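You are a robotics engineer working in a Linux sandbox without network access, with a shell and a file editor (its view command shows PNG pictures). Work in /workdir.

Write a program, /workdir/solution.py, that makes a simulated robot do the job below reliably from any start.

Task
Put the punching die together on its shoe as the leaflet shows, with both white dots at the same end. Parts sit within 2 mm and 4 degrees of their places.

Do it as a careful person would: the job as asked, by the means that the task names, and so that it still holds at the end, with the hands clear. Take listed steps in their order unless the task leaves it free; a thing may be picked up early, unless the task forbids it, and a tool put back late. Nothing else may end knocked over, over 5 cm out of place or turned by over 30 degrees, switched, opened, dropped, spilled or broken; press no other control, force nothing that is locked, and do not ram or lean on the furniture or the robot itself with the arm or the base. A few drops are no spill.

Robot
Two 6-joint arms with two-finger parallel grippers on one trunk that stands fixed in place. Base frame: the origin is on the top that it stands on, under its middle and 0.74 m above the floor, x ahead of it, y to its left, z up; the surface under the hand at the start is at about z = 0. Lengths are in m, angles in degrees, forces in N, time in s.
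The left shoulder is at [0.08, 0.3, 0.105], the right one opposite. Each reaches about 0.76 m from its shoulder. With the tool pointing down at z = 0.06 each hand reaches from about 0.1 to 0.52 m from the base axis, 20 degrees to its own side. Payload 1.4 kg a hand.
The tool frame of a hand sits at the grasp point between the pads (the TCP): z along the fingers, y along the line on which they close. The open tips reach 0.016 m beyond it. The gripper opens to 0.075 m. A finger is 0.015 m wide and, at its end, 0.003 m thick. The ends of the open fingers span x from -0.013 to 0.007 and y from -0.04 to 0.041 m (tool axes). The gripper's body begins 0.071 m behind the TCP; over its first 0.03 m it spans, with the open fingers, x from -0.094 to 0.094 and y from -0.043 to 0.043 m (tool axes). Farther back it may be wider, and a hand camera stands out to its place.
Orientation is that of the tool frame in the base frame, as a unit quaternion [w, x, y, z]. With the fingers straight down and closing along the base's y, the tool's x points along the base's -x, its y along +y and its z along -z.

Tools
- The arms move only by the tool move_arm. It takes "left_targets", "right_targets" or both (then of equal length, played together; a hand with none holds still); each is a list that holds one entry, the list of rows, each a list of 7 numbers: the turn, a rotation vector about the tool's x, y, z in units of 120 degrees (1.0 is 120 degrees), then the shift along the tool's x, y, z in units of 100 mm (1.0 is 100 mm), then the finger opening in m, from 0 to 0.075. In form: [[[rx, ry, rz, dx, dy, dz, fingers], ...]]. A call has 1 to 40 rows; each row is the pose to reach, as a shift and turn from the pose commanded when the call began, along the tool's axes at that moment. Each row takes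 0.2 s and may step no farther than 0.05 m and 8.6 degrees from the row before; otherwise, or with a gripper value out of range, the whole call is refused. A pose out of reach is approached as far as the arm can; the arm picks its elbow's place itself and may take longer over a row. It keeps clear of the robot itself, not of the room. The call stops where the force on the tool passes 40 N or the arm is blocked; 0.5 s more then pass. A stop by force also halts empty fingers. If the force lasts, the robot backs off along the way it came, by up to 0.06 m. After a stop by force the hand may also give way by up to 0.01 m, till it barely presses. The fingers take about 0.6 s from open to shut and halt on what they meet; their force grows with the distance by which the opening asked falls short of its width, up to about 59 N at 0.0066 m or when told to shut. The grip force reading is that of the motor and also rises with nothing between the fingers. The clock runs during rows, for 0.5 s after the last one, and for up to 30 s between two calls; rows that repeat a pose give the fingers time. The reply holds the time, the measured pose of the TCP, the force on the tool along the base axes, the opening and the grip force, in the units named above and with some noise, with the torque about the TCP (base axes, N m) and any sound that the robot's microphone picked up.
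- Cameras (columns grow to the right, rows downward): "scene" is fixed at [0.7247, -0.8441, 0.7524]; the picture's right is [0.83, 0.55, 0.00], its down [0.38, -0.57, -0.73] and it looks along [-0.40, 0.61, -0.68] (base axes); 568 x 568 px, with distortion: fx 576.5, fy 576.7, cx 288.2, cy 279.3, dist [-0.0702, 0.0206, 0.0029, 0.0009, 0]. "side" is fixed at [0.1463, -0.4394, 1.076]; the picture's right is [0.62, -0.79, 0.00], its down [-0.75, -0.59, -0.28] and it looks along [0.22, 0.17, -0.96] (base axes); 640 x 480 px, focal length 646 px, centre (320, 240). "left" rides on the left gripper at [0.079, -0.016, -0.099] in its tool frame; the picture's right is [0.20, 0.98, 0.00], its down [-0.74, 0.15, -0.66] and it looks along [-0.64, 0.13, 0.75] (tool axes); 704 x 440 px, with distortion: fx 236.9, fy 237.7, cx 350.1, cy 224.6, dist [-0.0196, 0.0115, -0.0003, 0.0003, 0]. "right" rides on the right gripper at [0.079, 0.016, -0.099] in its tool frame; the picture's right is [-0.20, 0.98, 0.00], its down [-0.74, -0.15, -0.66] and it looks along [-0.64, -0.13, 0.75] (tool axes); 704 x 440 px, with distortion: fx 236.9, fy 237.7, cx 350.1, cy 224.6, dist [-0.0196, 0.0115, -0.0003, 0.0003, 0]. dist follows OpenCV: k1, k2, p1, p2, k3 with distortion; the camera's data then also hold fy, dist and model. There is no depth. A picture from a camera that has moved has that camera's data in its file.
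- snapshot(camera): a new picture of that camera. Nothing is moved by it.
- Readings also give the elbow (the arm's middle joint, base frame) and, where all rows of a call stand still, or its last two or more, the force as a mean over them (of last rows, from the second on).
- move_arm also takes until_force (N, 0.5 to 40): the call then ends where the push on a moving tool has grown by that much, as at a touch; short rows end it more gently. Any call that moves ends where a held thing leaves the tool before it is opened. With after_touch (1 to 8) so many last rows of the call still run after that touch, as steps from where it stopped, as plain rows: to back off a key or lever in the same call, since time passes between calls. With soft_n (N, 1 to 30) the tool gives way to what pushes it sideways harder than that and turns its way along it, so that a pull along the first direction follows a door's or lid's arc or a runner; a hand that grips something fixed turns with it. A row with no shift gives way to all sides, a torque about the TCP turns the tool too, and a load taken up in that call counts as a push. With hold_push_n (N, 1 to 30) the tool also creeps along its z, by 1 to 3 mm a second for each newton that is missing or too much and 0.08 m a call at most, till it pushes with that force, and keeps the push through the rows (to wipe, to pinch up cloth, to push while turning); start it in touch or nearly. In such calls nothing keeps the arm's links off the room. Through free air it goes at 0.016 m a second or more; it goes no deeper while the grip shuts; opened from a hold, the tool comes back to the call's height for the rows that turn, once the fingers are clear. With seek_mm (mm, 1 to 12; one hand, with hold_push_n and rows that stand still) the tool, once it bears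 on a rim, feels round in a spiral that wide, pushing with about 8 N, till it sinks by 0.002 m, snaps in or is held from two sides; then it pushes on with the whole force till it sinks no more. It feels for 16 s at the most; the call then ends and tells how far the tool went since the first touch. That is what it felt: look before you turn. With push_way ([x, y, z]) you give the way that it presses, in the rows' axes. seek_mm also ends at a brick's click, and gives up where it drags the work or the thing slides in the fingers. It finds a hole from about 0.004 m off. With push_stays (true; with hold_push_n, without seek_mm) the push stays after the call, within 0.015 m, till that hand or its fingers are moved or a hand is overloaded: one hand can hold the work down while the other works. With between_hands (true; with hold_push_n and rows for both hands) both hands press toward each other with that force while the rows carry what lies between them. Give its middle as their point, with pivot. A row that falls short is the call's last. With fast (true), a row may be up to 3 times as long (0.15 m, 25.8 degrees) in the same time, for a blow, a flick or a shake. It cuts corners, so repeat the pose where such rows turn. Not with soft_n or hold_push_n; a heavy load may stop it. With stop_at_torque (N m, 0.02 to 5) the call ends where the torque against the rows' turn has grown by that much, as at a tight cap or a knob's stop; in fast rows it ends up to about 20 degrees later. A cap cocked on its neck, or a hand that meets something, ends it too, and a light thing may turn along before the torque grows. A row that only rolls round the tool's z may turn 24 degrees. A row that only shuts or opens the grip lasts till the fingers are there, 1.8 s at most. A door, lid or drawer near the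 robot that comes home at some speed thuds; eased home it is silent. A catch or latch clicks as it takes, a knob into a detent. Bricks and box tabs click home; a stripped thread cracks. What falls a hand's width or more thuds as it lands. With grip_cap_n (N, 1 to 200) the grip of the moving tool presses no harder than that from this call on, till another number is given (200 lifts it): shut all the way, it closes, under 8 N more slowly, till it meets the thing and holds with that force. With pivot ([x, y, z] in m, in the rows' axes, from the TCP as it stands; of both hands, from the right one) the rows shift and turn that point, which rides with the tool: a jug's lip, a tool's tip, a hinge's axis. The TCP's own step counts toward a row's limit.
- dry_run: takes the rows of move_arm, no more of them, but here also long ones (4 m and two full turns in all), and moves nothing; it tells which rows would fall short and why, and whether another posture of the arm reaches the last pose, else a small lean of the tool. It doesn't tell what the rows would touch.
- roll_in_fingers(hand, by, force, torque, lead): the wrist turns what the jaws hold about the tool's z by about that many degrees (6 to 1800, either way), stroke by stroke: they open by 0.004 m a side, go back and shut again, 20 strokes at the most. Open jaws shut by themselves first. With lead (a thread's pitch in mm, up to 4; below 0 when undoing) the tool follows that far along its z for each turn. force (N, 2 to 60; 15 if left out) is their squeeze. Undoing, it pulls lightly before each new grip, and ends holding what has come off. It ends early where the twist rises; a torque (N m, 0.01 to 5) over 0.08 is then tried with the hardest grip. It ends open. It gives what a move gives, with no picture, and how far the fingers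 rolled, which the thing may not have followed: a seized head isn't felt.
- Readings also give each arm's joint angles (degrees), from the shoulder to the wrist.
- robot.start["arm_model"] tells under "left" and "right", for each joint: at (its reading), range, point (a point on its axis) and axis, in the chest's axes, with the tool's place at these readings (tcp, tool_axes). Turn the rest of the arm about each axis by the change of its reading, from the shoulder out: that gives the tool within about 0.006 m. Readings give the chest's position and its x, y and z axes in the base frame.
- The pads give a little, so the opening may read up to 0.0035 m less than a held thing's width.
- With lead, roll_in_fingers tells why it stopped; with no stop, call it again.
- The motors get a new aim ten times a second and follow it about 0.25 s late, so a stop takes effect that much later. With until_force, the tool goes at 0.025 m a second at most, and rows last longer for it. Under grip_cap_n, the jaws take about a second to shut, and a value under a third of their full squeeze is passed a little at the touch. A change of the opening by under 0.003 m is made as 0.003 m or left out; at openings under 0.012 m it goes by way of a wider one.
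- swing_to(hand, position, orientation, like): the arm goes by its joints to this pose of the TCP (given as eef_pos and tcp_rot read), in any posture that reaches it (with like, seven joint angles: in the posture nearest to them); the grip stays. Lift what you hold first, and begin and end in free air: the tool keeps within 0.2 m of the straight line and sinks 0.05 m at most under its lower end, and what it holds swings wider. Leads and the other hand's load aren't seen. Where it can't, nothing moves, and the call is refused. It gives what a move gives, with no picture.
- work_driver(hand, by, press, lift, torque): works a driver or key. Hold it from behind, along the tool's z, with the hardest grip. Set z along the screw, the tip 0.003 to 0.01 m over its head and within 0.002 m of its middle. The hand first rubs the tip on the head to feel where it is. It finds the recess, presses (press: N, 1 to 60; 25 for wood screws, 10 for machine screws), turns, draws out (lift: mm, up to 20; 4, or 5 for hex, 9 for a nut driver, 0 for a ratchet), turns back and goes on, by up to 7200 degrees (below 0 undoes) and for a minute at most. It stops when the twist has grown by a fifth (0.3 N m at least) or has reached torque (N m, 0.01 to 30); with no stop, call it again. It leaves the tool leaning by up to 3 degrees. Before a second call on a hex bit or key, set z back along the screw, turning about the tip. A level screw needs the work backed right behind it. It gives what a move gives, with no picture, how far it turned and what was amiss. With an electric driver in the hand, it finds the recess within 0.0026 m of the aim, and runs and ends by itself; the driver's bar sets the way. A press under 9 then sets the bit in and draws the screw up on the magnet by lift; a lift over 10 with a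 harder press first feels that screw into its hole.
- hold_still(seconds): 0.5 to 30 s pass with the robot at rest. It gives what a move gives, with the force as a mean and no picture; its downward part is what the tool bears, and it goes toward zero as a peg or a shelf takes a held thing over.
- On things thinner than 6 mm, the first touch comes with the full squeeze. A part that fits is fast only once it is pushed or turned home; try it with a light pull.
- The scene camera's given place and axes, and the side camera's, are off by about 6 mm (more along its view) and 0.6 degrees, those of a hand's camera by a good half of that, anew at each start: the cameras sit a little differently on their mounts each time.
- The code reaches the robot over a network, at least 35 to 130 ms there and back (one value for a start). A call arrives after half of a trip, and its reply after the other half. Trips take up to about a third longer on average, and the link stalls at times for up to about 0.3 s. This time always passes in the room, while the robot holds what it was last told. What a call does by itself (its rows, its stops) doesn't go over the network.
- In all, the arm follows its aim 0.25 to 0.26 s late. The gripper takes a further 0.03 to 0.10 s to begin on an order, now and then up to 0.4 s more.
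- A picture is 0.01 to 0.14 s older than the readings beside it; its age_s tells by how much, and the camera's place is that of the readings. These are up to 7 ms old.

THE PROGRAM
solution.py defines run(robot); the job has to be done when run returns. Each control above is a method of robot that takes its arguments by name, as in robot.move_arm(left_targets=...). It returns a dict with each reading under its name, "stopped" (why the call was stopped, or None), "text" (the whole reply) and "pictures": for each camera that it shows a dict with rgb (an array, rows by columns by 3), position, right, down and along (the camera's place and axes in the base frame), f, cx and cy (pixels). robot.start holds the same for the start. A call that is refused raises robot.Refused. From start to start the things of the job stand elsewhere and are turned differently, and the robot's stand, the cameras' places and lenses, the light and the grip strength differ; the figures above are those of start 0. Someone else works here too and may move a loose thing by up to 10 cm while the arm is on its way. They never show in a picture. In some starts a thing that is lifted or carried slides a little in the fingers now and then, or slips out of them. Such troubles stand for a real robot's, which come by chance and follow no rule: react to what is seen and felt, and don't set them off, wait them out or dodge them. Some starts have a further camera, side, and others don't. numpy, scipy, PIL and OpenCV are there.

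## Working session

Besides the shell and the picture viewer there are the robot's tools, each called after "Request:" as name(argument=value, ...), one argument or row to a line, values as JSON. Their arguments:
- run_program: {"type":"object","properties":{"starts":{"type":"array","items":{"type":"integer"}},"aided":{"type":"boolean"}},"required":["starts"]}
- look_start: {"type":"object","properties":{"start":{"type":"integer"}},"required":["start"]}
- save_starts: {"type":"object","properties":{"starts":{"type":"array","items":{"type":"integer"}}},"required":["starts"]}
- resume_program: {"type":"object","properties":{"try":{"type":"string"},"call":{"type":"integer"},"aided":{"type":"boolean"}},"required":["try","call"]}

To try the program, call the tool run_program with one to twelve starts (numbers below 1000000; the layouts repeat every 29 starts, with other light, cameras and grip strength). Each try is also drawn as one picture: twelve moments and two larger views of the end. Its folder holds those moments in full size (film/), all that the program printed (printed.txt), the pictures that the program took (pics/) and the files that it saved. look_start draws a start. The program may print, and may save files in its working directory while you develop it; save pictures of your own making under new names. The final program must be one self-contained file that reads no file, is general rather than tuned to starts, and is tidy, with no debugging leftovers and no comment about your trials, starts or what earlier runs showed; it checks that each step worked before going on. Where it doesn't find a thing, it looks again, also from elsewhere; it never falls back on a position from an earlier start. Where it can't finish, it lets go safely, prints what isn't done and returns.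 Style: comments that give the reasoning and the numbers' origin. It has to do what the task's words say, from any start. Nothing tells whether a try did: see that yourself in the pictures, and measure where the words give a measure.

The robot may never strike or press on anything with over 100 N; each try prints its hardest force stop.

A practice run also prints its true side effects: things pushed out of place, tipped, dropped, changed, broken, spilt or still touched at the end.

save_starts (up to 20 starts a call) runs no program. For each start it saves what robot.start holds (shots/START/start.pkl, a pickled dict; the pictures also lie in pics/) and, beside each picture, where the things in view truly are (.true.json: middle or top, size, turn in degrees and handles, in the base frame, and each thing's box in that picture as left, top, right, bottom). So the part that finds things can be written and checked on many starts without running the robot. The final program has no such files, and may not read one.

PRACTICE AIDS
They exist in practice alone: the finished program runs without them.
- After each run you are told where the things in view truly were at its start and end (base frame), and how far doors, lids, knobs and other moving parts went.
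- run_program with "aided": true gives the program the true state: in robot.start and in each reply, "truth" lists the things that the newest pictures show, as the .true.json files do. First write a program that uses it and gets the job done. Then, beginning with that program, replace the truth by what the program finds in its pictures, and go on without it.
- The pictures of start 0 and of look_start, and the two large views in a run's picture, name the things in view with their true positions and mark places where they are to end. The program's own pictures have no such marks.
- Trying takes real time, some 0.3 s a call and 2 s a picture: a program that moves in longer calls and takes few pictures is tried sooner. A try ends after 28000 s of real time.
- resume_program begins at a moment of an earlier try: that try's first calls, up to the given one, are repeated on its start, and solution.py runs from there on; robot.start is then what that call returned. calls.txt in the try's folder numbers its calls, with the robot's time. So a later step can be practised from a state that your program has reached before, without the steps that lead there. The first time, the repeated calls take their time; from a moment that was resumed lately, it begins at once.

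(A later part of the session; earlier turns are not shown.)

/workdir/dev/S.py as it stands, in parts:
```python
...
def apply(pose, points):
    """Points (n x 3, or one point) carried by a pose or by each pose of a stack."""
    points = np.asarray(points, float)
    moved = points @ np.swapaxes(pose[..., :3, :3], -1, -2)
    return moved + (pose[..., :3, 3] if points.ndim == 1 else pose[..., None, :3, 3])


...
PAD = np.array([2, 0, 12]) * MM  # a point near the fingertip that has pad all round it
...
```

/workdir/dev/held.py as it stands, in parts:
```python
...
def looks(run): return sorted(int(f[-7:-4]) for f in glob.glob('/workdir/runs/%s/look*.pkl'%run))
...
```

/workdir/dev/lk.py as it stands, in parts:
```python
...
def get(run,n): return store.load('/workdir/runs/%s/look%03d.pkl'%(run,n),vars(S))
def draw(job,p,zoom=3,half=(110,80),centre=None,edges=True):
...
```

```bash
cd /workdir && cat src/80_job.py
```

```text
# ---------------------------------------------------------------------------
# The job.
# ---------------------------------------------------------------------------

# Postures of the right arm from which its camera sees its half of the bench; the turned wrists are for the calibration.
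SURVEY = np.array([(0, -20, 110, 80, 0, 0), (65, -15, 82, 81, 0, 0), (80, -19, 95, 83, -30, 75), (45, -19, 95, 83, -30, 75),
                   (5, -19, 95, 83, -30, 75), (10, -19, 95, 83, 30, -75), (50, -19, 95, 83, 30, -75),
                   (35, -15, 82, 81, 0, 0), (5, -15, 82, 81, 0, 0), (-25, -15, 82, 81, 0, 0)]) * DEG
BENCH_LOW, BENCH_HIGH = (-0.1, -0.75), (0.9, 0.75)
PARTS = [step[0] for step in STEPS]
THERE = 0.23  # the edge support of a thing that is where it is thought to be is over 0.35, and else about 0.1
SEATED = 1.0 * MM  # half of what the task allows
SPARE_ROUNDS = 30  # carries and fresh tries beyond one for each part
# Parts that may sit tight in the shoe, and the opening at which both fingertips stand on their tops.
TAMPING = {SMALL_BUTTON: 11 * MM, LARGE_BUTTON: 17 * MM, PILLAR: 2 * MM}


class Hopeless(Exception):
    """The job cannot be finished."""


class Missing(Trouble):
    def __init__(self, thing):
        super().__init__(f"the {thing.kind.name} is not where it was")
        self.thing = thing


def level(pose, z):
    return standing(*pose[:2, 3], yaw_of(pose), z)


def holds(arm, kind):
    """The pads give, so a part reads up to 3.5 mm thinner than it is."""
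    return -4.5 < arm.width / MM - GRIPS[kind][0] < 2


class Job:
    def __init__(self, robot):
        self.robot = robot
        self.arms = [Arm(robot, hand) for hand in SIDE]
        self.calibration = Calibration(self.arms)
        self.bench = Bench(self.arms)
        self.shoe, self.seats = None, []
        self.arm = self.arms[0]  # the one at work
        self.lost = []  # things that have to be looked for
        self.carry = None  # the carry that it has begun
        self.way_out = None  # while its fingers are among the parts, the pose to which it can go straight back

    # Seeing

    def snapshot(self, arm):
        return Picture(arm, self.robot.snapshot(camera=arm.hand)["pictures"][arm.hand])

    def look(self):
        """A picture whose pose is tied to all earlier ones by the grain that they share."""
        picture = self.snapshot(self.arm)
        self.calibration.add(picture, 0.02, 5)
        self.calibration.solve((4, 1.5, 0.6, 0.6))
        if self.arm.held:
            self.arm.held.pose = picture.tool @ self.arm.in_hand
        trace("look", self, picture)
        return picture

    def survey(self):
        for arm in self.arms:
            arm.follow([SURVEY[0]])
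        for arm in self.arms:
            s, pictures = SIDE[arm.hand], []
            for posture in SURVEY:
                arm.follow([posture * [s, 1, 1, 1, s, s]], rest=3)
                pictures.append(self.snapshot(arm))
                self.calibration.add(pictures[-1], 0.08)
            self.calibration.tips += [(pictures[0],) + tip for tip in fingertip_pixels(pictures)]
        self.calibration.solve((20, 10, 5, 2, 1, 0.6, 0.6, 0.6))
        sweep = Sweep(list(self.calibration.pictures), BENCH_LOW, BENCH_HIGH)
        self.bench.things = sweep.find([LEAFLET, SHOE, STRIPPER, TOP_PLATE, RACK] + [kind for kind in PARTS if kind.round], [])
        self.bench.map_clutter(sweep)
        trace("survey", self)
        self.shoe = (self.loose(SHOE) or [self.search(SHOE)])[0]
        self.seats = [Seat(self.shoe, *step) for step in STEPS]

    def views_of(self, spot, height):
        """Pictures of the bench round a spot from both sides, with hand and load kept over that height."""
        arm = self.arm
        base = arm_base(arm.hand)[:2]
        heading, radius = np.arctan2(*(spot - base)[::-1]), np.clip(norm(spot - base) - 0.07, 0.2, 0.42)
        pictures = []
        for side in (-1, 1):
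            turn = heading + side * 0.06 / radius
            place = base + radius * np.array([np.cos(turn), np.sin(turn)])
            tools = [tool_pose([*place, z], heading - side * 15 * DEG, pitch * DEG) for z in (0.12, 0.16, 0.2, 0.25) for pitch in (10, 25)]
            postures = np.array([q for q in arm.joints_at(np.array(tools)) if within_range(q)] + [np.r_[turn, FOLDED[1:]]])
            centres, radii = robot_balls(arm, postures, OPEN, arm.held is not None)
            good = ((centres[..., 2] - radii).min(-1) > height) & (self.bench.room(arm, postures, OPEN, arm.held is not None) > 0.015)
            if good.any():
                self.travel(arm.pose_at(postures[good.argmax()]))
                if not arm.held and arm.opening < OPEN:
                    arm.set_opening(OPEN)
                pictures.append(self.look())
        return pictures

    def search(self, kind, spot=None, height=0.08):
        """Looks for a thing round the spot where it was last seen, and then all over the bench."""
        spots = np.array(list(itertools.product((0.22, 0.45), np.linspace(-0.55, 0.55, 6))))
        if spot is not None:
            spots = [spot] + sorted(spots, key=lambda other: norm(other - spot))
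        pictures = []
        for spot in spots:
            if not self.arm.held:
                self.arm = min(self.arms, key=lambda arm: norm(spot - arm_base(arm.hand)[:2]) - 0.1 * (arm is self.arm))
            pictures = pictures[-4:] + self.views_of(spot, height)
            reach = 0.2 + kind.radius
            found = Sweep(pictures, spot - reach, spot + reach).find([kind], self.bench.things)
            trace("note", "search", kind.name, spot, [t.pose[:2, 3] * 1000 for t in found])
            if found:
                self.bench.things.append(found[0])
                return found[0]
        raise Hopeless(f"the {kind.name} cannot be found")

    def find_again(self, thing):
        """Finds a thing that has been moved or has fallen. What has been fitted to the shoe moves with it."""
        group = self.assembly if thing is self.shoe else [thing]
        self.bench.things = [other for other in self.bench.things if other not in group]
        height = max(part.kind.height + part.pose[2, 3] for part in group) if thing is self.shoe else thing.kind.height
        move = self.search(thing.kind, thing.pose[:2, 3], height + 0.03).pose @ inverse(thing.pose)
        self.bench.things[-1:] = group
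        for part in group:
            part.pose = move @ part.pose

    @property
    def assembly(self):
        return [self.shoe] + [seat.thing for seat in self.seats if seat.thing]

    def loose(self, kind):
        return [thing for thing in self.bench.things if thing.kind is kind and thing not in self.assembly]

    def measure_loose(self, thing, picture):
        fit = Fit([thing], [picture], spread_of(4, 0.2, 0 if thing.kind.round else 2), self.bench.things, search=14)
        trace("fit", "loose", thing, fit)
        if fit.support < THERE:
            raise Missing(thing)
        thing.pose = level(fit.move @ thing.pose, thing.pose[2, 3])

    def measure_assembly(self, picture, search=0):
        """The shoe lies flat on the bench, so what seems to lift or tilt it is the camera's error."""
        things, arm = self.assembly, picture.arm
        fit = Fit(things, [picture], spread_of(3 if search else 1, 0.5, 1, 0.12), self.bench.things, search=search)
        trace("fit", "assembly", self.shoe, fit)
        if fit.support < THERE:
            raise Missing(self.shoe)
        shoe = level(fit.move @ self.shoe.pose, 0)
        error, move = shoe @ inverse(fit.move @ self.shoe.pose), shoe @ inverse(self.shoe.pose)
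        for thing in things:
            thing.pose = move @ thing.pose
        picture.pose, arm.local = error @ picture.pose, error @ arm.local
        if arm.held:
            arm.held.pose = error @ arm.held.pose

    def measure_held(self, picture):
        """The pads fix a part across the jaws; it can only slide and swing between them."""
        arm, thing, tool, others = picture.arm, picture.arm.held, picture.tool, self.bench.things
        anchor = standing(*apply(tool, PAD)[:2], np.arctan2(-tool[0, 1], tool[1, 1]), apply(tool, PAD)[2])
        yaw = 0 if thing.kind.round else 0.7 * DEG
        firm = [0.3 * DEG, 0.5 * DEG, yaw, 0.3 * MM, 0.2 * MM, 0.15 * MM]
        slack = [0.6 * DEG, 4 * DEG, 3 * yaw, 3 * MM, 0.4 * MM, 3 * MM]
        support, pose = best_fit(thing, [thing.pose], picture, firm, others, anchor, reaches=(2.5, 1.5))
        swung = anchor @ spin(1, np.arange(-12, 13, 3) * DEG if support < 0.5 else np.zeros(1)) @ inverse(anchor) @ thing.pose
        slid = max(best_fit(thing, swung, picture, slack, others, anchor, search=12),
                   best_fit(thing, swung, picture, slack, others, anchor, reaches=(7, 4, 2.5, 1.5)), key=lambda fit: fit[0])
        if slid[0] > max(support + 0.08, THERE):
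            trace("note", "slid", untwist(inverse(anchor) @ slid[1] @ inverse(thing.pose) @ anchor) / np.repeat([DEG, MM], 3), support, slid[0])
            pose = slid[1]
        thing.pose, arm.in_hand = pose, inverse(tool) @ pose

    def guide_of(self, seat, kind):
        """The seat of the fitted part that has this entrance, if that part has any play on the shoe."""
        return next((other for other in self.seats if other.kind is kind and kind is not PILLAR and other.thing), None)

    def measure_all(self, seat, guide, search=0):
        picture = self.look()
        self.measure_held(picture)
        self.measure_assembly(picture, search)
        owner = self.guide_of(seat, guide)
        if owner:
            fit = Fit([owner.thing], [picture], spread_of(0.4, 0.1, 0 if guide.round else 0.2), self.bench.things, reaches=(2.5, 1.5))
            trace("fit", "guide", owner.thing, fit)
            if guide.round and fit.support < THERE and fit.count > 30:
                raise Missing(owner.thing)
            owner.thing.pose = fit.move @ owner.thing.pose

    def in_line(self, seat, guide, height):
        """The part's pose with its foot at that height, in line with the part that guides it."""
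        owner = self.guide_of(seat, guide)
        pose = shift((height - seat.floor) * UP) @ seat.pose
        return level(owner.thing.pose @ inverse(owner.pose) @ pose if owner else pose, height)

    def measure_seated(self, seat, thing):
        """Finds the part at its seat or over it; gives how far it stands too high."""
        picture = self.look()
        self.measure_assembly(picture)
        spread = spread_of(0.3, 5, 0 if thing.kind.round else 0.2, 0.5)
        poses = [self.in_line(seat, seat.guide, z) for z in np.arange(seat.floor, seat.entry + 4 * MM, 8 * MM)]
        support, pose = best_fit(thing, poses[:1], picture, spread, self.bench.things, search=10)
        if support < 2 * THERE:
            support, pose = best_fit(thing, poses, picture, spread, self.bench.things, search=10)
        if support < THERE:
            raise Missing(thing)
        thing.pose = pose
        trace("note", "proud", round((pose[2, 3] - seat.floor) / MM, 1), "lean", round(lean_of(pose) / DEG, 1), "support", round(support, 2))
        return pose[2, 3] - seat.floor

    # Moving

    def park(self, arm):
        if abs(arm.q - arm.parked).max() > 4 * DEG:
            arm.follow(self.bench.way_to(arm, arm.parked))

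    def travel(self, tool):
        for other in self.arms:
            if other is not self.arm:
                self.park(other)
        goal = self.arm.reach(tool)
        self.arm.follow(self.bench.way_to(self.arm, goal), rest=4)
        trace("travel", self.arm, goal)

    def back_out(self, step=0.008):
        if self.way_out is not None:
            self.arm.glide(self.way_out, step)
            self.way_out = None

    def close_on(self, thing, grasp):
        """From the way out, comes down on a thing and grips it."""
        arm, kind, tool = self.arm, thing.kind, thing.pose @ grasp
        away = (self.way_out - tool)[:3, 3]
        arm.come_down(shift(0.7 * away) @ tool, 0.3 * away[2])
        arm.glide(shift(unit(away) * 5 * MM) @ tool, 0.008)
        arm.glide(tool, 0.003, free=False)
        arm.set_opening(0)
        trace("note", f"width {arm.width / MM:.1f} of {GRIPS[kind][0]:.1f}")
        if not holds(arm, kind):
            raise Missing(thing)

    def take(self, thing, carry):
        arm = self.arm = carry.arm
        kind = thing.kind
        arm.opening = GRIPS[kind][0] * MM + TAKE_ROOM
        self.travel(hovering(thing.pose @ carry.taken, kind))
        self.measure_loose(thing, self.look())
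        tool = thing.pose @ carry.taken
        self.way_out = hovering(tool, kind)
        self.close_on(thing, carry.taken)
        picture = self.look()
        self.measure_loose(thing, picture)
        thing.pose = thing.pose @ carry.taken @ inverse(carry.left)
        arm.held, arm.in_hand, self.carry = thing, inverse(picture.tool) @ thing.pose, carry
        trace("held", arm, carry)
        if kind is PILLAR:  # straight up out of the rack
            self.way_out = shift(0.035 * UP) @ tool
        self.back_out(0.006)

    def let_go(self):
        arm, kind = self.arm, self.arm.held.kind
        arm.held = self.carry = None
        arm.set_opening(GRIPS[kind][0] * MM + RELEASE_ROOM)
        self.back_out()

    def lower(self, pose, step):
        """Lowers the held thing toward a pose; gives how far the readings stay over it."""
        self.arm.glide(pose @ inverse(self.arm.in_hand), step, free=False)
        return self.arm.held.pose[2, 3] - pose[2, 3]

    def set_down(self, carry):
        arm, thing = self.arm, self.arm.held
        hover = hovering(carry.spot @ inverse(arm.in_hand), thing.kind)
        self.travel(hover)
        self.measure_held(self.look())
        self.way_out = hover
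        arm.glide(shift(5 * MM * UP) @ carry.spot @ inverse(arm.in_hand), 0.008)
        self.lower(shift(-2 * MM * UP) @ carry.spot, 1.5 * MM)
        arm.relax()
        thing.pose = level(thing.pose, 0)
        self.let_go()

    def find_way_in(self, seat, entry, guide):
        """Tries the held part at an entrance until it goes in.

        The wrist is too soft to slide a part that bears on a rim, so each try begins over it. A blocked
        try rules out the offsets within the chamfer's millimetre of it, and the likeliest one left is next.
        """
        arm, thing = self.arm, self.arm.held
        sight = unit((arm.pose[:3, :3] @ (PAD - arm.mount[:3, 3]))[:2])
        offsets = np.moveaxis(np.indices((41, 41)), 0, -1) * 0.15 * MM - 3 * MM
        # Pictures tell least along the line of sight.
        belief = np.exp(-0.5 * (norm(offsets) / (0.5 * MM)) ** 2 + 0.3 * (offsets @ sight / (0.5 * MM)) ** 2) + 0.003
        depth = min(7 * MM, entry - seat.floor + 1.5 * MM)
        for attempt in range(12):
            offset = shift(*offsets.reshape(-1, 2)[cv2.GaussianBlur(belief, (0, 0), 6).argmax()])
            arm.come_down(offset @ self.in_line(seat, guide, entry + 5 * MM) @ inverse(arm.in_hand))
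            self.measure_all(seat, guide)
            centred = self.in_line(seat, guide, entry)
            for _ in range(3):
                arm.come_down(shift(3.5 * MM * UP) @ offset @ centred @ inverse(arm.in_hand))
                if norm((thing.pose - offset @ centred)[:2, 3]) < 1.1 * MM:
                    break
            self.lower(shift(-1.5 * MM * UP) @ offset @ centred, 0.6 * MM)
            tried = (thing.pose - centred)[:2, 3]
            lag = self.lower(shift(-depth * UP) @ offset @ centred, 0.8 * MM)
            trace("note", "try", attempt, "offset", offset[:2, 3] / MM, "tried", tried / MM, "lag", round(lag / MM, 1))
            # Against a rim the readings still sink by 2 mm as the links bend; in doubt, a picture tells.
            if depth - lag > 5 * MM and thing.kind.round:
                return
            self.measure_all(seat, guide)
            trace("note", "depth", (entry - apply(thing.pose, seat.feet)[:, 2]) / MM, "off", (apply(thing.pose, seat.feet) - apply(self.in_line(seat, guide, entry), seat.feet))[:, :2].ravel() / MM)
            if apply(thing.pose, seat.feet)[:, 2].max() < entry - 1.8 * MM:
                return
            belief *= 1 - 0.8 * np.exp(-(norm(offsets - tried) / MM) ** 4)
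        raise Trouble(f"the {thing.kind.name} does not go in")

    def slide(self, seat, guide, height):
        """Lowers the held part along its guides; gives whether it got to that height without binding."""
        start = self.arm.held.pose[2, 3]
        heights = np.linspace(start, min(height, start), 2 + int(max(start - height, 0) / 0.015))[1:]
        return all(self.lower(self.in_line(seat, guide, z), 3 * MM) < 5 * MM for z in heights)

    def insert(self, seat, drop):
        """Brings the held part through the entrances that are still ahead of it and down to its seat, and lets go."""
        arm, thing = self.arm, self.arm.held
        for entry, guide in seat.entrances:
            if thing.pose[2, 3] > entry + 20 * MM and not self.slide(seat, seat.guide, entry + 11 * MM):
                raise Trouble(f"the {thing.kind.name} binds")
            if apply(thing.pose, seat.feet)[:, 2].max() > entry - 2.5 * MM:
                self.find_way_in(seat, entry, guide)
        tight = thing.kind in TAMPING and (thing.kind is not PILLAR or not self.slide(seat, guide, seat.floor - 1.5 * MM))
        if tight:
            arm.press_home(arm.in_hand[:3, 3], seat.floor)
        else:
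            for _ in range(3):
                if self.slide(seat, guide, seat.floor + drop - 1.5 * MM):
                    break
                self.lower(self.in_line(seat, guide, thing.pose[2, 3] + 5 * MM), 2 * MM)
                self.measure_all(seat, guide)
            arm.relax()
        self.let_go()

    def tamp(self, seat, thing, carry):
        """Presses on a part that stands proud with the fingertips' lower corners."""
        arm = self.arm
        tool = level(thing.pose, 0) @ carry.left
        corner = max(FINGER[[0, 2]] * [1, 0, 1], key=lambda point: -apply(tool, point)[2])
        tool = shift(apply(thing.pose, thing.kind.height * UP) - apply(tool, corner)) @ tool
        arm.set_opening(TAMPING[thing.kind])
        arm.come_down(shift(4 * MM * UP) @ tool)
        arm.glide(shift(-3 * MM * UP) @ tool, 0.002, free=False)
        arm.press_home(corner, seat.floor + thing.kind.height)
        arm.glide(shift(15 * MM * UP) @ tool, 0.006)
        arm.set_opening(GRIPS[thing.kind][0] * MM + TAKE_ROOM)

    def fit(self, seat, carry):
        arm, thing = self.arm, self.arm.held
        self.travel(level(seat.pose, seat.entry + seat.HOVER) @ inverse(arm.in_hand))
        self.measure_all(seat, seat.guide, 12)
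        over = self.way_out = self.in_line(seat, seat.guide, seat.entry + seat.HOVER) @ inverse(arm.in_hand)
        self.insert(seat, carry.drop)
        for _ in range(4):
            proud = self.measure_seated(seat, thing)
            if proud < SEATED and lean_of(thing.pose) < 2 * DEG:
                seat.thing = thing
                if thing.kind in (PILLAR, COLLAR, SMALL_BUTTON, LARGE_BUTTON):
                    thing.pose = seat.pose
                return
            self.way_out = over
            if thing.kind in TAMPING and thing.pose[2, 3] < seat.entry - 2.5 * MM:
                self.tamp(seat, thing, carry)
                self.way_out = None
            else:
                self.close_on(thing, carry.left)
                arm.held, arm.in_hand, self.carry = thing, inverse(arm.pose) @ thing.pose, carry
                self.measure_all(seat, seat.guide)
                self.insert(seat, carry.drop)
        raise Hopeless(f"the {thing.kind.name} stays {proud / MM:.0f} mm over its seat")

    def fill(self, seat):
        """One carry toward filling the seat."""
        held = self.arm.held
        if held and held.kind is not seat.kind:  # an earlier seat has become empty: this part has to wait on the bench
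            later = next(other for other in self.seats if other.kind is held.kind and not other.thing)
            carry, thing = self.bench.plan(held, later, self.carry, straight=False), held
        else:
            things = [held] if held else self.loose(seat.kind) or [self.search(seat.kind)]
            carry, thing = min(((self.bench.plan(thing, seat, self.carry), thing) for thing in things), key=lambda plan: plan[0].cost)
        trace("plan", seat, thing, carry)
        if not np.isfinite(carry.cost):
            raise Hopeless(f"there is no way to bring the {thing.kind.name} to its place")
        if not held:
            self.take(thing, carry)
        if carry.spot is None:
            self.fit(seat, carry)
        else:
            self.set_down(carry)

    def recover(self, trouble):
        """Gets the hand clear, and notes what has to be looked for."""
        arm = self.arm
        if isinstance(trouble, Missing):
            self.lost.append(trouble.thing)
        if arm.held:
            arm.set_opening(0)
            if not holds(arm, arm.held.kind):
                self.lost.append(arm.held)
                arm.held = self.carry = None
        if not arm.held and arm.opening == 0:
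            arm.set_opening(arm.width + TAKE_ROOM)
        self.back_out()
        for seat in self.seats:
            if seat.thing in self.lost:
                seat.thing = None

    def work(self):
        trouble = None
        for _ in range(len(STEPS) + SPARE_ROUNDS):
            try:
                if trouble:
                    self.recover(trouble)
                    trouble = None
                if not self.seats:
                    self.survey()
                while self.lost:
                    self.find_again(self.lost[-1])
                    self.lost.pop()
                seat = next((seat for seat in self.seats if not seat.thing), None)
                if seat is None:
                    for arm in self.arms:
                        self.park(arm)
                    return
                trace("checkpoint", self)
                self.fill(seat)
            except Trouble as error:
                trace("trouble", self, error)
                trouble = error
        raise Hopeless(f"too much went wrong; last of all, {trouble}")


def run(robot):
    try:
        Job(robot).work()
    except Hopeless as reason:
        print("Not done:", reason)
```

```bash
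cd /workdir && cat dev/hook.py dev/held.py dev/lk.py dev/sum.sh dev/ed.py go.sh build.py dev/store.py; ls runs | tail -20; ls dev
```

```text
import sys,os,time,json,traceback;sys.path.insert(0,'/workdir/dev')
import store
np.set_printoptions(precision=2,suppress=True,linewidth=200)
class Spy:
    def __init__(s,r): s.r,s.n,s.start,s.Refused,s.last,s.truth=r,0,r.start,r.Refused,r.start,None
    def __getattr__(s,k):
        def f(**a):
            out=getattr(s.r,k)(**a);s.n+=1
            if 'truth' in out: s.truth=out['truth']
            if k=='snapshot' and 'SURVEY' not in SEEN: [SEEN.setdefault((t['name'],tuple(t['centre']),t['tilt']),1) for t in s.truth or []]
            if k!='snapshot': s.last=out
            if out.get('stopped'): say('STOPPED',out['stopped'],'|',out['text'][:300])
            return out
        return f
def say(*a): print(SPY.n,*a,file=LOG,flush=True)
def fm(v,u=1,p=1): return '['+' '.join('%.*f'%(p,x/u) for x in np.ravel(v))+']'
STEERS=[]
SEEN={}
def show_truth():
    for t in SPY.truth or []:
        k=(t['name'],tuple(t['centre']),t['tilt'])
        if k not in SEEN:
            if SEEN.get('started'): say('   truth',t['name'],t['centre'],t['yaw'],'tilt',t['tilt'],t['foot_top_z'])
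            SEEN[k]=1
    if SPY.truth: SEEN['started']=1
def trace(what,*a):
    if what in('steer','down'):
        arm,pose,free=a;point=arm.in_hand[:3,3] if arm.held else PAD;e=apply(arm.pose,point)-apply(pose,point);h=unit(apply(pose,point)[:2]-arm_base(arm.hand)[:2])
        say(' down ' if what=='down' else ' glide' if free else ' push ','z%.1f'%(apply(pose,point)[2]/MM),'rtz',fm([e[:2]@h,e[1]*h[0]-e[0]*h[1],e[2]],MM),'turn',fm(untwist(arm.pose@inverse(pose))[:3],DEG),'eq',fm(arm.q-arm.goal,DEG,1),'Fz %.0f'%SPY.last[arm.hand+'_wrist_force'][2])
        STEERS.append((what,arm.hand,arm.goal.copy(),arm.q.copy(),arm.aim.copy(),arm.way.copy(),free,arm.held and arm.held.kind.name,SPY.n))
    elif what=='travel':
        arm,goal=a;say(' travel',arm.hand,fm(goal,DEG,0),'err',fm((arm.pose-arm.pose_at(goal))[:3,3],MM),'bias',fm(arm.bias,DEG))
        STEERS.append((what,arm.hand,arm.goal.copy(),arm.q.copy(),arm.aim.copy(),arm.way.copy(),True,arm.held and arm.held.kind.name,SPY.n))
    elif what=='press':
        arm,point,force=a;say(' press %d'%force,'z%.1f'%((apply(arm.pose,point)[2]+force*FLEX)/MM),'F',fm(SPY.last.get(arm.hand+'_mean force',SPY.last[arm.hand+'_wrist_force']),1,0),'lag',fm(arm.aim-arm.q-arm.bias,DEG))
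    elif what=='trouble':
        job,e=a;say('TROUBLE',e,'| width %.1f'%(job.arm.width/MM),'tool',fm(job.arm.pose[:3,3],MM,0))
        trace('look',job,job.snapshot(job.arm));show_truth()
    elif what=='survey':
        SEEN['SURVEY']=SEEN['started']=1;job=a[0];say('SURVEY',len(job.bench.things),'missing',[k.name for k in set(PARTS+[SHOE,RACK,LEAFLET]) if sum(t.kind is k for t in job.bench.things)<max(1,PARTS.count(k))],'errors',*[fm(x.errors[:6],DEG) for x in job.arms])
    elif what=='look':
        job,p=a;C=job.calibration;n=len(C.pictures)-1
        say(' look','grain',len(getattr(p,'grain',[])),'links',sum(len(l) for l in C.links if n in l[0,:2]),'own',fm(p.own[:3],DEG,2),fm(p.own[3:],MM))
        keep=job.calibration;job.calibration=None;sw=job.bench.sweep;job.bench.sweep=None;tc=job.bench.__dict__.pop('to_clutter',None)
        store.dump((job,p,SPY.truth),'look%03d.pkl'%SPY.n,globals(),SPY);job.calibration=keep;job.bench.sweep=sw;job.bench.to_clutter=tc
    elif what=='fit':
        w,t,f=a;say('  fit',w,t.kind.name,'sup %.2f n %d'%(f.support,f.count),'x',fm(f.x[:3],DEG),fm(f.x[3:6],MM),'%.2f'%f.x[6],'doubt',fm(f.doubt[:3],DEG,2),fm(f.doubt[3:6],MM,2))
    elif what=='held':
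        arm,c=a;d=untwist(inverse(c.left)@inverse(arm.in_hand));say('  held off (tool axes)',fm(d[:3],DEG),fm(d[3:],MM))
    elif what=='plan':
        seat,t,c=a;say('PLAN',t.kind.name,round(seat.x/MM),'at',fm(t.pose[:2,3],1,3),c.arm.hand,'cost %.1f'%c.cost,'pitch %.0f'%(PITCHES[c.index[1]]/DEG),'drop %.0f'%(c.drop/MM),'' if c.spot is None else 'relay '+fm(c.spot[:2,3],1,2),'t %.0f'%(time.time()-T0))
    elif what=='checkpoint':
        store.dump(a[0],'cp%03d.pkl'%SPY.n,globals(),SPY);say('CHECKPOINT')
        show_truth()
        if sum(s.thing is not None for s in a[0].seats)>=CFG.get('until',99): raise KeyboardInterrupt
    else: say(' ',what,*a)
def run(robot):
    global SPY,LOG,T0,CFG
    SPY=Spy(robot);LOG=open('trace.txt','w');T0=time.time();CFG=json.load(open('/workdir/dev/cfg.json'))
    try:
        if robot.start.get('time_s',1)>0:
            job=store.load(CFG['resume'],globals(),SPY);SPY.n=int(CFG['resume'][-7:-4])
            SEEN['SURVEY']=1;job.__dict__.setdefault('lost',[]);old=job.seats;job.seats=[Seat(job.shoe,*s) for s in STEPS]
            for s,o in zip(job.seats,old): s.thing=o.thing
        else: job=Job(SPY)
        job.work()
    except KeyboardInterrupt: pass
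    except Hopeless as e: print('Not done:',e);say('TROUBLE hopeless',e)
    except Exception: print(traceback.format_exc()[-400:]);say(traceback.format_exc())
    import pickle;pickle.dump(STEERS,open('steers.pkl','wb'))
    print('calls',SPY.n,'real',round(time.time()-T0))
from lk import *
import os,re
from sv import KINDS
def looks(run): return sorted(int(f[-7:-4]) for f in glob.glob('/workdir/runs/%s/look*.pkl'%run))
def true_pose(job,tr,thing):
    sh=[t for t in tr if t['name']=='die shoe'];c=[t for t in tr if KINDS.get(t['name']) is thing.kind]
    if not sh or not c: return None
    off=np.r_[job.shoe.pose[:2,3]-sh[0]['centre'][:2],0];mid=apply(thing.pose,[0,0,thing.kind.height/2])
    t=min(c,key=lambda t:norm(np.array(t['centre'])+off-mid));return np.array(t['centre'])+off,t['tilt']
if __name__=='__main__':
  for run in sys.argv[1:]:
    last=None;o=''
    for n in looks(run):
        job,p,tr=get(run,n);t=p.arm.held
        if not t or not tr: last=None;continue
        r=true_pose(job,tr,t)
        if r is None: continue
        if t.kind is not last: o+='\n'+t.kind.name[:12].ljust(12)
        last=t.kind;e=(r[0]-apply(t.pose,[0,0,t.kind.height/2]))/MM;h=unit(p.tool[:2,1]);o+=' %d(%.0f %.0f %.0f|%d)'%(n,e[0]*h[1]-e[1]*h[0],e[:2]@h,e[2],r[1])
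    print(run,o.replace('-0 ','0 ').replace('-0|','0|'))
import sys,glob;sys.path[:0]=['/workdir','/workdir/dev']
import S,store
from S import *
np.set_printoptions(precision=2,suppress=True,linewidth=200)
def get(run,n): return store.load('/workdir/runs/%s/look%03d.pkl'%(run,n),vars(S))
def draw(job,p,zoom=3,half=(110,80),centre=None,edges=True):
    c=p.project(apply(p.tool,PAD+[0,0,.015]) if centre is None else centre);x0,y0=np.clip((c-half).astype(int),0,[704-2*half[0],440-2*half[1]])
    im=cv2.resize(p.rgb[y0:y0+2*half[1],x0:x0+2*half[0]],None,fx=zoom,fy=zoom,interpolation=cv2.INTER_CUBIC)
    im=(255*(im/255.)**.75).astype(np.uint8)
    for t in job.bench.things if edges else []:
        if t.kind is LEAFLET: continue
        pts,_=visible_edges(t,p,job.bench.things)
        for u,v in (p.project(pts[::2])-[x0,y0]+.5)*zoom-.5: cv2.circle(im,(int(u*8),int(v*8)),6,(0,255,0) if t is not p.arm.held else (255,0,255),-1,cv2.LINE_AA,3)
    return im[::-1,::-1]
if __name__=='__main__':
    a=[x for x in sys.argv[2:] if x.isdigit()];z=2 if len(a)>2 else 3;h=(110,80)
    if 'wide' in sys.argv: z,h=1,(352,220)
    ims=[draw(*get(sys.argv[1],int(n))[:2],zoom=z,half=h,edges='plain' not in sys.argv) for n in a]
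    k=3 if z==2 else 2
    if len(ims)>k: ims+=[ims[0]*0]*(-len(ims)%k)
    cv2.imwrite('/workdir/v/a.png',np.vstack([np.hstack(ims[i:i+k]) for i in range(0,len(ims),k)])[...,::-1])
#!/bin/sh
# short view of a trace: the notable lines only ($2: more patterns)
grep -E "PLAN.*relay|note (slid|search|try [1-9]|proud (-?[1-9]|.*lean [1-9]|.*support 0\.[0-3]))|STOPPED|SURVEY.*missing \[.[a-z]|Error|TROUBLE|truth.*tilt [1-9][0-9]$2" /workdir/runs/$1/trace.txt | sed 's/doubt.*//; s/\(\.[0-9][0-9]\)[0-9][0-9][0-9]*/\1/g; s/  */ /g; s/ note//' | cut -c1-140 | head -${N:-25}
def sub(f,a,b):
    f='/workdir/'+f;s=open(f).read();assert s.count(a)==1,(f,s.count(a),a);open(f,'w').write(s.replace(a,b))
def between(f,a,b,new):
    f='/workdir/'+f;s=open(f).read();assert s.count(a)==1,(f,s.count(a),a);i=s.index(a);j=s.index(b,i+1) if b else len(s);open(f,'w').write(s[:i]+new+s[j:])
#!/bin/sh
# usage: go.sh [run dir name] [call] [until]  -> writes dev/cfg.json and builds with the dev hook
cd /workdir
printf '{"truth":%s,"resume":"/workdir/runs/%s/cp%03d.pkl","until":%s}\n' "${TRUTH:-0}" "$1" "${2:-0}" "${3:-99}" > dev/cfg.json
python3 build.py dev/hook.py $EXTRA
import glob,sys,re
# usage: build.py [extra dev file ...]; concatenates src/*.py (+ dev hooks) into solution.py. Without hooks the trace(...) lines are stripped.
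code=''.join(open(f).read() for f in sorted(glob.glob('/workdir/src/*.py'))).rstrip()+'\n'
open('/workdir/dev/S.py','w').write(code+'\ndef trace(*a): pass\n')
if len(sys.argv)==1: code=re.sub(r'(?m)^ *trace\(.*\n','',code)
open('/workdir/solution.py','w').write(code+''.join('\n\n'+open(f).read() for f in sys.argv[1:]))
compile(open('/workdir/solution.py').read(),'solution.py','exec')
import pickle,os,numpy as np
def dump(obj,path,G,robot):
    names={id(v):k for k,v in G.items() if isinstance(v,G['Kind']) or (isinstance(v,type) and v.__module__==G['Kind'].__module__)}
    class P(pickle.Pickler):
        def persistent_id(s,o):
            if o is robot: return ('robot',)
            if id(o) in names: return ('g',names[id(o)])
            if isinstance(o,np.ndarray) and o.dtype==np.uint8 and o.shape==(440,704,3):
                if id(o) not in SAVED:
                    f=os.path.abspath('rgb%03d.npy'%len(SAVED));np.save(f,o);SAVED[id(o)]=(f,o)
                return ('rgb',SAVED[id(o)][0])
            if isinstance(o,np.ndarray) and o.dtype==np.float32 and o.shape[:2]==(440,704): return ('none',)
            if isinstance(o,np.ndarray) and o.dtype==np.float32 and o.ndim==2 and o.shape[1]==128:
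                if id(o) not in SAVED:
                    f=os.path.abspath('mark%03d.npy'%len(SAVED));np.save(f,o);SAVED[id(o)]=(f,o)
                return ('rgb',SAVED[id(o)][0])
    with open(path,'wb') as f: P(f).dump(obj)
SAVED={};LOADED={}
def load(path,G,robot=None):
    class U(pickle.Unpickler):
        def persistent_load(s,p):
            if p[0]=='robot': return robot
            if p[0]=='g': return G[p[1]]
            if p[0]=='none': return None
            if p[1] not in LOADED:
                o=LOADED[p[1]]=np.load(p[1]);SAVED[id(o)]=(p[1],o)
            return LOADED[p[1]]
    with open(path,'rb') as f: return U(f).load()
009_start113
010_start124
010_start126
010_start127
010_start129
010_start132
011_start0
012_start0
013_start0
014_start0
015_start0
016_start0
017_start0
018_start0
019_start0
020_start0
021_start291
021_start292
021_start293
021_start294
C.pkl
S.py
__pycache__
an1.py
an2.py
an3.py
an4.py
ba.py
c2.py
c3.py
cfg.json
col.py
cov.py
d1.py
dims.py
ed.py
edge0.py
f1.py
fing.py
fing2.py
fit1.py
gain.py
held.py
hook.py
hook_id.py
hook_survey.py
idp.py
kin.py
l1.py
l2.py
leaf.py
lk.py
o1.py
o2.py
p1.py
plot.py
prof.py
st.py
store.py
sum.sh
sv.py
t1.py
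vis0.py
```

```bash
cd /workdir && python3 dev/held.py 021_start291 021_start294 021_start292 021_start293 | cut -c1-330; N=30 dev/sum.sh 021_start294
```

```text
021_start291 
small button 62(-2 1 0|0) 64(0 0 0|1) 68(-1 0 0|0)
large button 98(-5 1 3|1) 100(-1 0 0|2) 104(-1 0 1|2) 106(-1 -1 0|1) 110(-2 0 1|0)
pillar       140(0 0 0|1) 142(0 0 -1|0) 146(-1 0 0|0) 148(0 0 1|0)
pillar       168(-6 2 -1|0) 170(-3 0 -7|6) 175(-18 -1 -7|11) 177(-10 1 -8|10) 183(-22 0 -2|27)
021_start294 
small button 54(0 -1 -1|1) 56(0 0 0|0)
large button 90(0 0 0|0) 92(0 0 0|0)
pillar       126(0 0 0|1) 128(0 -1 0|1) 129(-6 0 -3|1) 132(-6 2 -3|1) 134(-6 1 -2|1) 136(-7 1 -3|1) 138(-7 1 -3|1) 140(-7 1 -3|1) 142(-7 1 -3|1) 144(-7 1 -3|1) 146(-7 1 -3|1) 148(-7 1 -3|1) 150(-7 1 -3|1) 152(-7 1 -3|1) 154(-7 1 -3|1) 156(-7 1 -3|1) 158(-7 1 -3|1) 160(-7 1 -3|1) 162(-7 1 -3|1) 164(-7 1 -3|1) 166(-7 1 -4|1) 168(-
021_start292 
small button 54(0 0 1|0) 56(0 1 1|1) 60(-1 0 1|1) 62(-1 1 0|1)
large button 97(-1 1 0|1) 99(0 0 0|0) 103(-1 1 1|0)
pillar       137(-1 0 1|0) 139(-1 1 1|0)
pillar       160(-1 1 1|1) 162(-1 0 1|0)
collar       182(0 0 0|1) 184(0 0 -1|1)
collar       210(-1 0 0|0) 212(-1 0 1|1)
stripper pla 237(-1 0 0|2) 239(1 0 0|1) 243(1 0 0|1)
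red spring   263(0 0 1|0) 265(0 0 0|0) 269(0 1 0|0)
yellow sprin 285(1 0 1|0) 287(0 0 0|0) 291(1 0 0|0)
small punch  307(0 0 1|1) 309(-1 0 1|1) 315(0 0 1|1)
large punch  334(0 0 0|1) 336(1 0 0|1) 344(0 0 0|1)
top plate    363(-1 0 -1|1)
top plate    379(0 0 0|0) 381(0 1 0|1) 385(0 0 1|1)
021_start293 
small button 54(-1 0 -1|0) 56(0 0 0|0)
large button 92(-1 0 0|1) 94(0 -1 0|0) 99(-1 0 0|0)
pillar       130(0 0 0|0) 132(-1 0 0|0)
pillar       153(1 -1 1|1) 155(0 0 0|0)
collar       184(-6 11 -118|0)
collar       201(-1 -1 1|0) 203(0 0 0|0)
collar       227(-1 0 1|1) 229(-1 0 1|0)
stripper pla 254(-1 0 0|0) 256(-1 0 -1|0) 260(-1 1 1|3) 262(-1 0 0|0) 266(0 1 1|0) 268(0 1 0|0) 272(0 1 0|3) 274(1 0 0|0) 278(0 1 0|2) 280(0 0 0|0) 284(0 0 1|1) 286(0 1 -1|0) 290(1 0 0|0)
red spring   312(-2 0 1|0) 314(-1 0 1|0) 318(-2 0 2|0)
yellow sprin 336(-2 0 1|0) 338(-2 0 1|0) 342(-2 0 1|0) 344(-2 0 1|1) 349(-2 1 1|1) 351(-2 0 1|1) 355(-2 0 1|1) 357(-2 0 1|1) 361(-2 0 0|1)
small punch  377(0 0 0|1) 379(0 0 0|0) 384(0 -1 0|0)
large punch  403(0 0 0|0) 405(0 -1 0|1) 411(0 -1 0|0) 415(-1 0 1|0) 417(0 0 0|0)
large punch  431(0 0 0|0)
top plate    447(0 1 0|0) 449(-1 -1 0|1) 453(0 0 0|2)
top plate    465(0 -1 0|0)
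top plate    476(0 0 0|0)
128 slid [ -0.93 -11.87 0.1 -0.64 0.02 2.8 ] 0.43 0.52
128 TROUBLE out of the right arm's reach | width 15.1 tool [346 -86 129]
131 TROUBLE out of the right arm's reach | width 15.1 tool [345 -84 141]
133 TROUBLE out of the right arm's reach | width 15.1 tool [345 -84 141]
135 TROUBLE out of the right arm's reach | width 15.1 tool [345 -84 141]
137 TROUBLE out of the right arm's reach | width 15.1 tool [345 -84 141]
139 TROUBLE out of the right arm's reach | width 15.1 tool [345 -84 141]
141 TROUBLE out of the right arm's reach | width 15.1 tool [346 -84 141]
143 TROUBLE out of the right arm's reach | width 15.1 tool [346 -84 141]
145 TROUBLE out of the right arm's reach | width 15.1 tool [346 -84 141]
147 TROUBLE out of the right arm's reach | width 15.1 tool [346 -84 141]
149 TROUBLE out of the right arm's reach | width 15.1 tool [346 -84 141]
151 TROUBLE out of the right arm's reach | width 15.1 tool [346 -84 141]
153 TROUBLE out of the right arm's reach | width 15.1 tool [346 -84 141]
155 TROUBLE out of the right arm's reach | width 15.1 tool [346 -84 141]
157 TROUBLE out of the right arm's reach | width 15.1 tool [346 -84 141]
159 TROUBLE out of the right arm's reach | width 15.1 tool [346 -83 141]
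161 TROUBLE out of the right arm's reach | width 15.1 tool [346 -83 141]
163 TROUBLE out of the right arm's reach | width 15.1 tool [346 -83 141]
165 TROUBLE out of the right arm's reach | width 15.1 tool [346 -84 141]
167 TROUBLE out of the right arm's reach | width 15.1 tool [346 -84 141]
169 TROUBLE out of the right arm's reach | width 15.1 tool [346 -84 141]
171 TROUBLE out of the right arm's reach | width 15.1 tool [346 -84 141]
173 TROUBLE out of the right arm's reach | width 15.1 tool [346 -84 141]
175 TROUBLE out of the right arm's reach | width 15.1 tool [346 -84 141]
177 TROUBLE out of the right arm's reach | width 15.1 tool [346 -84 141]
179 TROUBLE out of the right arm's reach | width 15.1 tool [346 -84 141]
181 TROUBLE out of the right arm's reach | width 15.1 tool [346 -84 141]
183 TROUBLE out of the right arm's reach | width 15.1 tool [345 -84 141]
185 TROUBLE out of the right arm's reach | width 15.1 tool [345 -84 141]
```

```bash
cd /workdir && cat > dev/x1.py <<'E'
from lk import *
import held
ims=[]
for run,ns in (('021_start294',[124,126,128]),('021_start291',[164,168,170])):
    L=held.looks(run)
    for n in ns:
        n=max(l for l in L if l<=n);job,p,tr=get(run,n)
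        ims.append(draw(job,p,zoom=2,half=(100,110),edges=False,centre=apply(p.tool,PAD+[0,0,0.01])));print(run,n)
cv2.imwrite('/workdir/v/a.png',np.vstack([np.hstack(ims[:3]),np.hstack(ims[3:])])[...,::-1])
E
cd dev && python3 x1.py
```

```text
021_start294 123
021_start294 126
021_start294 128
021_start291 160
021_start291 168
021_start291 170
```

View /workdir/v/a.png

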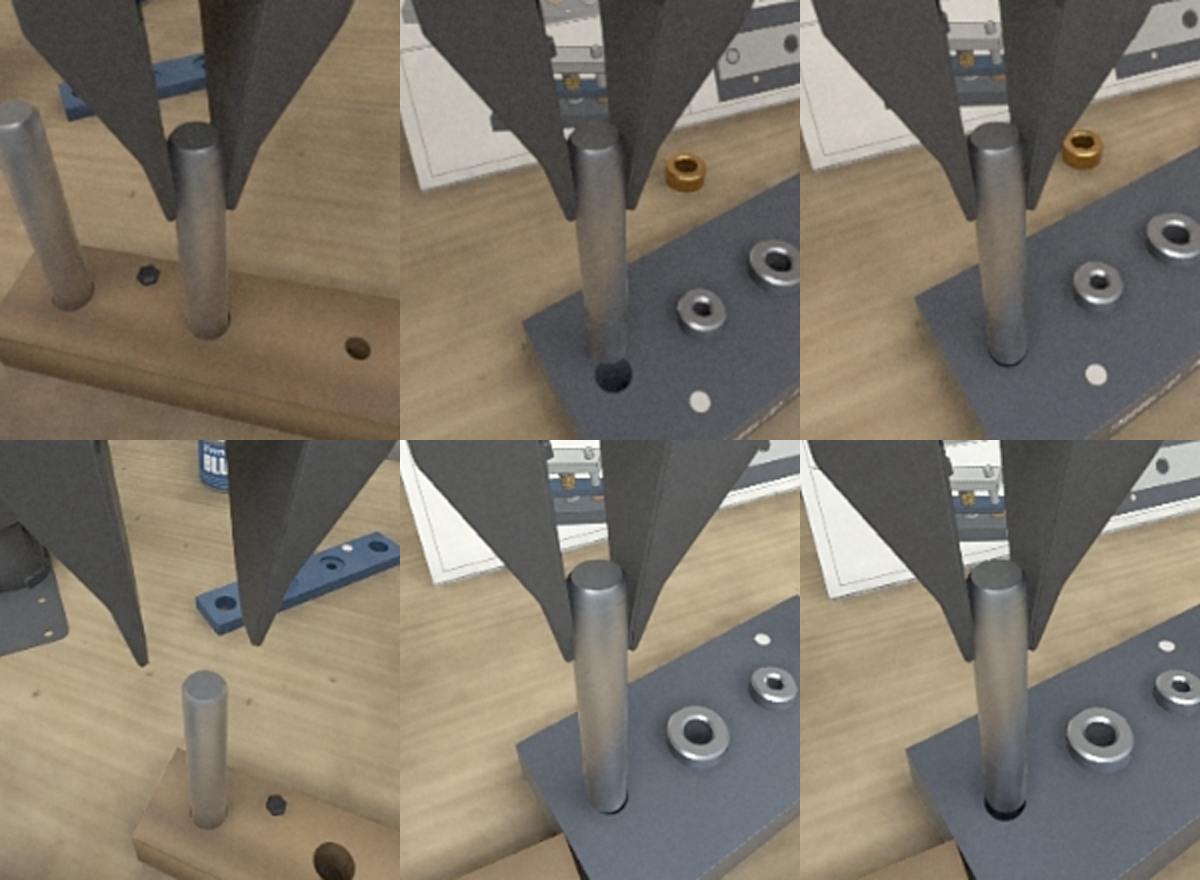

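```bash
cd /workdir && awk '$1>=325 && $1<=345' runs/021_start293/trace.txt | grep -vE "glide|push|truth" | sed 's/doubt.*//' | cut -c1-150 | head -40; echo; awk '$1>=254 && $1<=292' runs/021_start293/trace.txt | grep -E "note" | cut -c1-150
```

```text
326  travel right [-24 50 45 61 -1 2] err [3.2 -1.6 1.6] bias [-0.0 -0.1 -0.1 0.4 -0.2 -0.1]
327  look grain 889 links 77 own [0.10 0.24 0.02] [0.3 -0.0 -0.5]
327   fit loose yellow spring sup 0.84 n 118 x [0.0 -0.0 -0.0] [5.4 -0.7 0.1] 0.07 
328  down  z46.2 rtz [2.2 -0.1 3.6] turn [-0.2 -0.7 0.2] eq [-0.0 -0.2 -0.2 -0.3 -0.2 -0.2] Fz -3
331   note width 25.0 of 26.0
332  look grain 868 links 123 own [0.14 0.08 0.01] [-0.1 -0.4 -0.4]
332   fit loose yellow spring sup 0.73 n 95 x [-0.0 -0.0 0.0] [1.2 -2.1 0.1] 0.10 
332   held off (tool axes) [-0.0 0.7 0.1] [4.3 0.5 0.9]
335  travel right [27 5 105 47 -6 -12] err [-0.5 -0.7 -2.5] bias [-0.0 0.0 -0.0 0.3 -0.0 0.1]
336  look grain 812 links 292 own [-0.10 -0.11 -0.12] [0.7 0.0 0.3]
336   fit best 0 of 1 yellow spring sup 0.80 n 94 x [-0.1 -0.4 0.0] [-0.1 0.2 -0.0] 0.14 
336   fit best 0 of 1 yellow spring sup 0.81 n 97 x [-0.2 -1.0 0.0] [-1.2 0.4 0.7] 0.03 
336   fit best 0 of 1 yellow spring sup 0.81 n 97 x [-0.2 -1.0 0.0] [-1.2 0.4 0.7] 0.03 
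336   fit assembly shoe sup 0.80 n 699 x [0.1 -0.1 -0.0] [0.1 0.4 -0.3] -0.01 
336   fit guide stripper plate sup 0.81 n 223 x [0.0 0.0 0.0] [0.1 -0.0 -0.0] -0.03 
337  down  z54.0 rtz [-0.7 -0.3 -1.1] turn [0.0 0.1 0.1] eq [-0.1 -0.0 0.3 -0.2 -0.1 -0.1] Fz 2
338  look grain 824 links 286 own [-0.13 -0.04 -0.04] [0.2 0.1 0.1]
338   fit best 0 of 1 yellow spring sup 0.84 n 94 x [-0.1 -0.1 0.0] [-0.1 0.1 0.0] 0.08 
338   fit best 0 of 1 yellow spring sup 0.84 n 96 x [-0.2 -0.2 0.0] [-0.9 0.2 0.6] -0.03 
338   fit best 0 of 1 yellow spring sup 0.84 n 96 x [-0.2 -0.2 0.0] [-0.9 0.2 0.6] -0.03 
338   fit assembly shoe sup 0.78 n 691 x [0.2 -0.1 -0.0] [0.2 0.1 -0.3] -0.01 
338   fit guide stripper plate sup 0.80 n 214 x [0.0 0.0 0.0] [0.0 -0.0 -0.0] -0.04 
339  down  z52.5 rtz [0.1 -0.1 -0.6] turn [0.1 0.1 0.1] eq [-0.1 0.1 0.1 -0.1 -0.2 -0.1] Fz 3
341   note try 0 offset [0. 0.] tried [-1.34 -0.6 ] lag 2.7
342  look grain 815 links 314 own [-0.15 -0.15 -0.00] [-0.2 0.7 -0.1]
342   fit best 0 of 1 yellow spring sup 0.79 n 62 x [-0.1 -0.4 0.0] [0.1 0.1 0.1] 0.06 
342   fit best 0 of 1 yellow spring sup 0.78 n 62 x [-0.2 -1.1 0.0] [-0.0 0.1 0.3] -0.01 
342   fit best 0 of 1 yellow spring sup 0.78 n 63 x [-0.2 -1.1 0.0] [-0.1 0.1 0.3] -0.01 
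342   fit assembly shoe sup 0.77 n 690 x [0.1 -0.1 0.0] [0.0 0.1 -0.3] 0.03 
342   fit guide stripper plate sup 0.78 n 210 x [0.0 0.0 0.0] [-0.0 -0.0 0.0] -0.02 
342   note depth [0.69] off [-0.55 -0.03]
343  down  z54.0 rtz [-1.5 -0.2 -0.4] turn [0.1 0.3 -0.0] eq [-0.2 -0.0 0.1 0.2 -0.3 -0.1] Fz 1
344  look grain 822 links 294 own [-0.02 -0.11 -0.00] [-0.4 0.2 0.0]
344   fit best 0 of 1 yellow spring sup 0.83 n 94 x [-0.0 -0.1 -0.0] [-0.2 -0.0 -0.0] 0.14 
344   fit best 0 of 1 yellow spring sup 0.84 n 95 x [-0.2 -0.1 0.0] [-1.3 0.1 0.8] -0.02 
344   fit best 0 of 1 yellow spring sup 0.84 n 95 x [-0.2 -0.2 0.0] [-1.3 0.1 0.8] -0.02 
344   fit assembly shoe sup 0.78 n 686 x [0.1 -0.0 0.0] [0.0 0.1 -0.2] 0.04 
344   fit guide stripper plate sup 0.79 n 212 x [0.0 0.0 -0.0] [-0.0 0.0 0.0] -0.03 
345  down  z52.5 rtz [-0.8 1.3 -0.3] turn [-0.1 0.2 0.1] eq [0.2 0.0 0.0 0.1 0.0 0.2] Fz 2

259   note try 0 offset [0. 0.] tried [ 0.49 -0.05] lag 2.6
260   note depth [7.49 0.83] off [0.84 0.12 0.75 0.24]
265   note try 1 offset [-0.3   0.15] tried [-0.44  0.47] lag 5.2
266   note depth [0.23 0.34] off [-0.73  2.25 -1.14  1.83]
271   note try 2 offset [ 0.15 -0.45] tried [-0.29 -0.54] lag 2.9
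272   note slid [ 0.   -3.09 -0.    0.17  0.02 -0.17] 0.4371015260085303 0.808964240848374
272   note depth [-0.91  8.04] off [-1.5   2.33 -1.68  2.52]
277   note try 3 offset [ 0.45 -0.45] tried [ 0.8  -0.41] lag 3.1
278   note depth [5.85 0.56] off [ 1.5  -0.07  1.2  -0.24]
283   note try 4 offset [-0.45  0.75] tried [-0.68  0.4 ] lag 5.7
284   note depth [0.3  0.18] off [-1.58  2.41 -1.77  2.21]
289   note try 5 offset [ 0.45 -0.9 ] tried [ 0.65 -0.49] lag 0.5
290   note depth [6.11 6.39] off [-0.69  1.25 -0.54  1.4 ]
```

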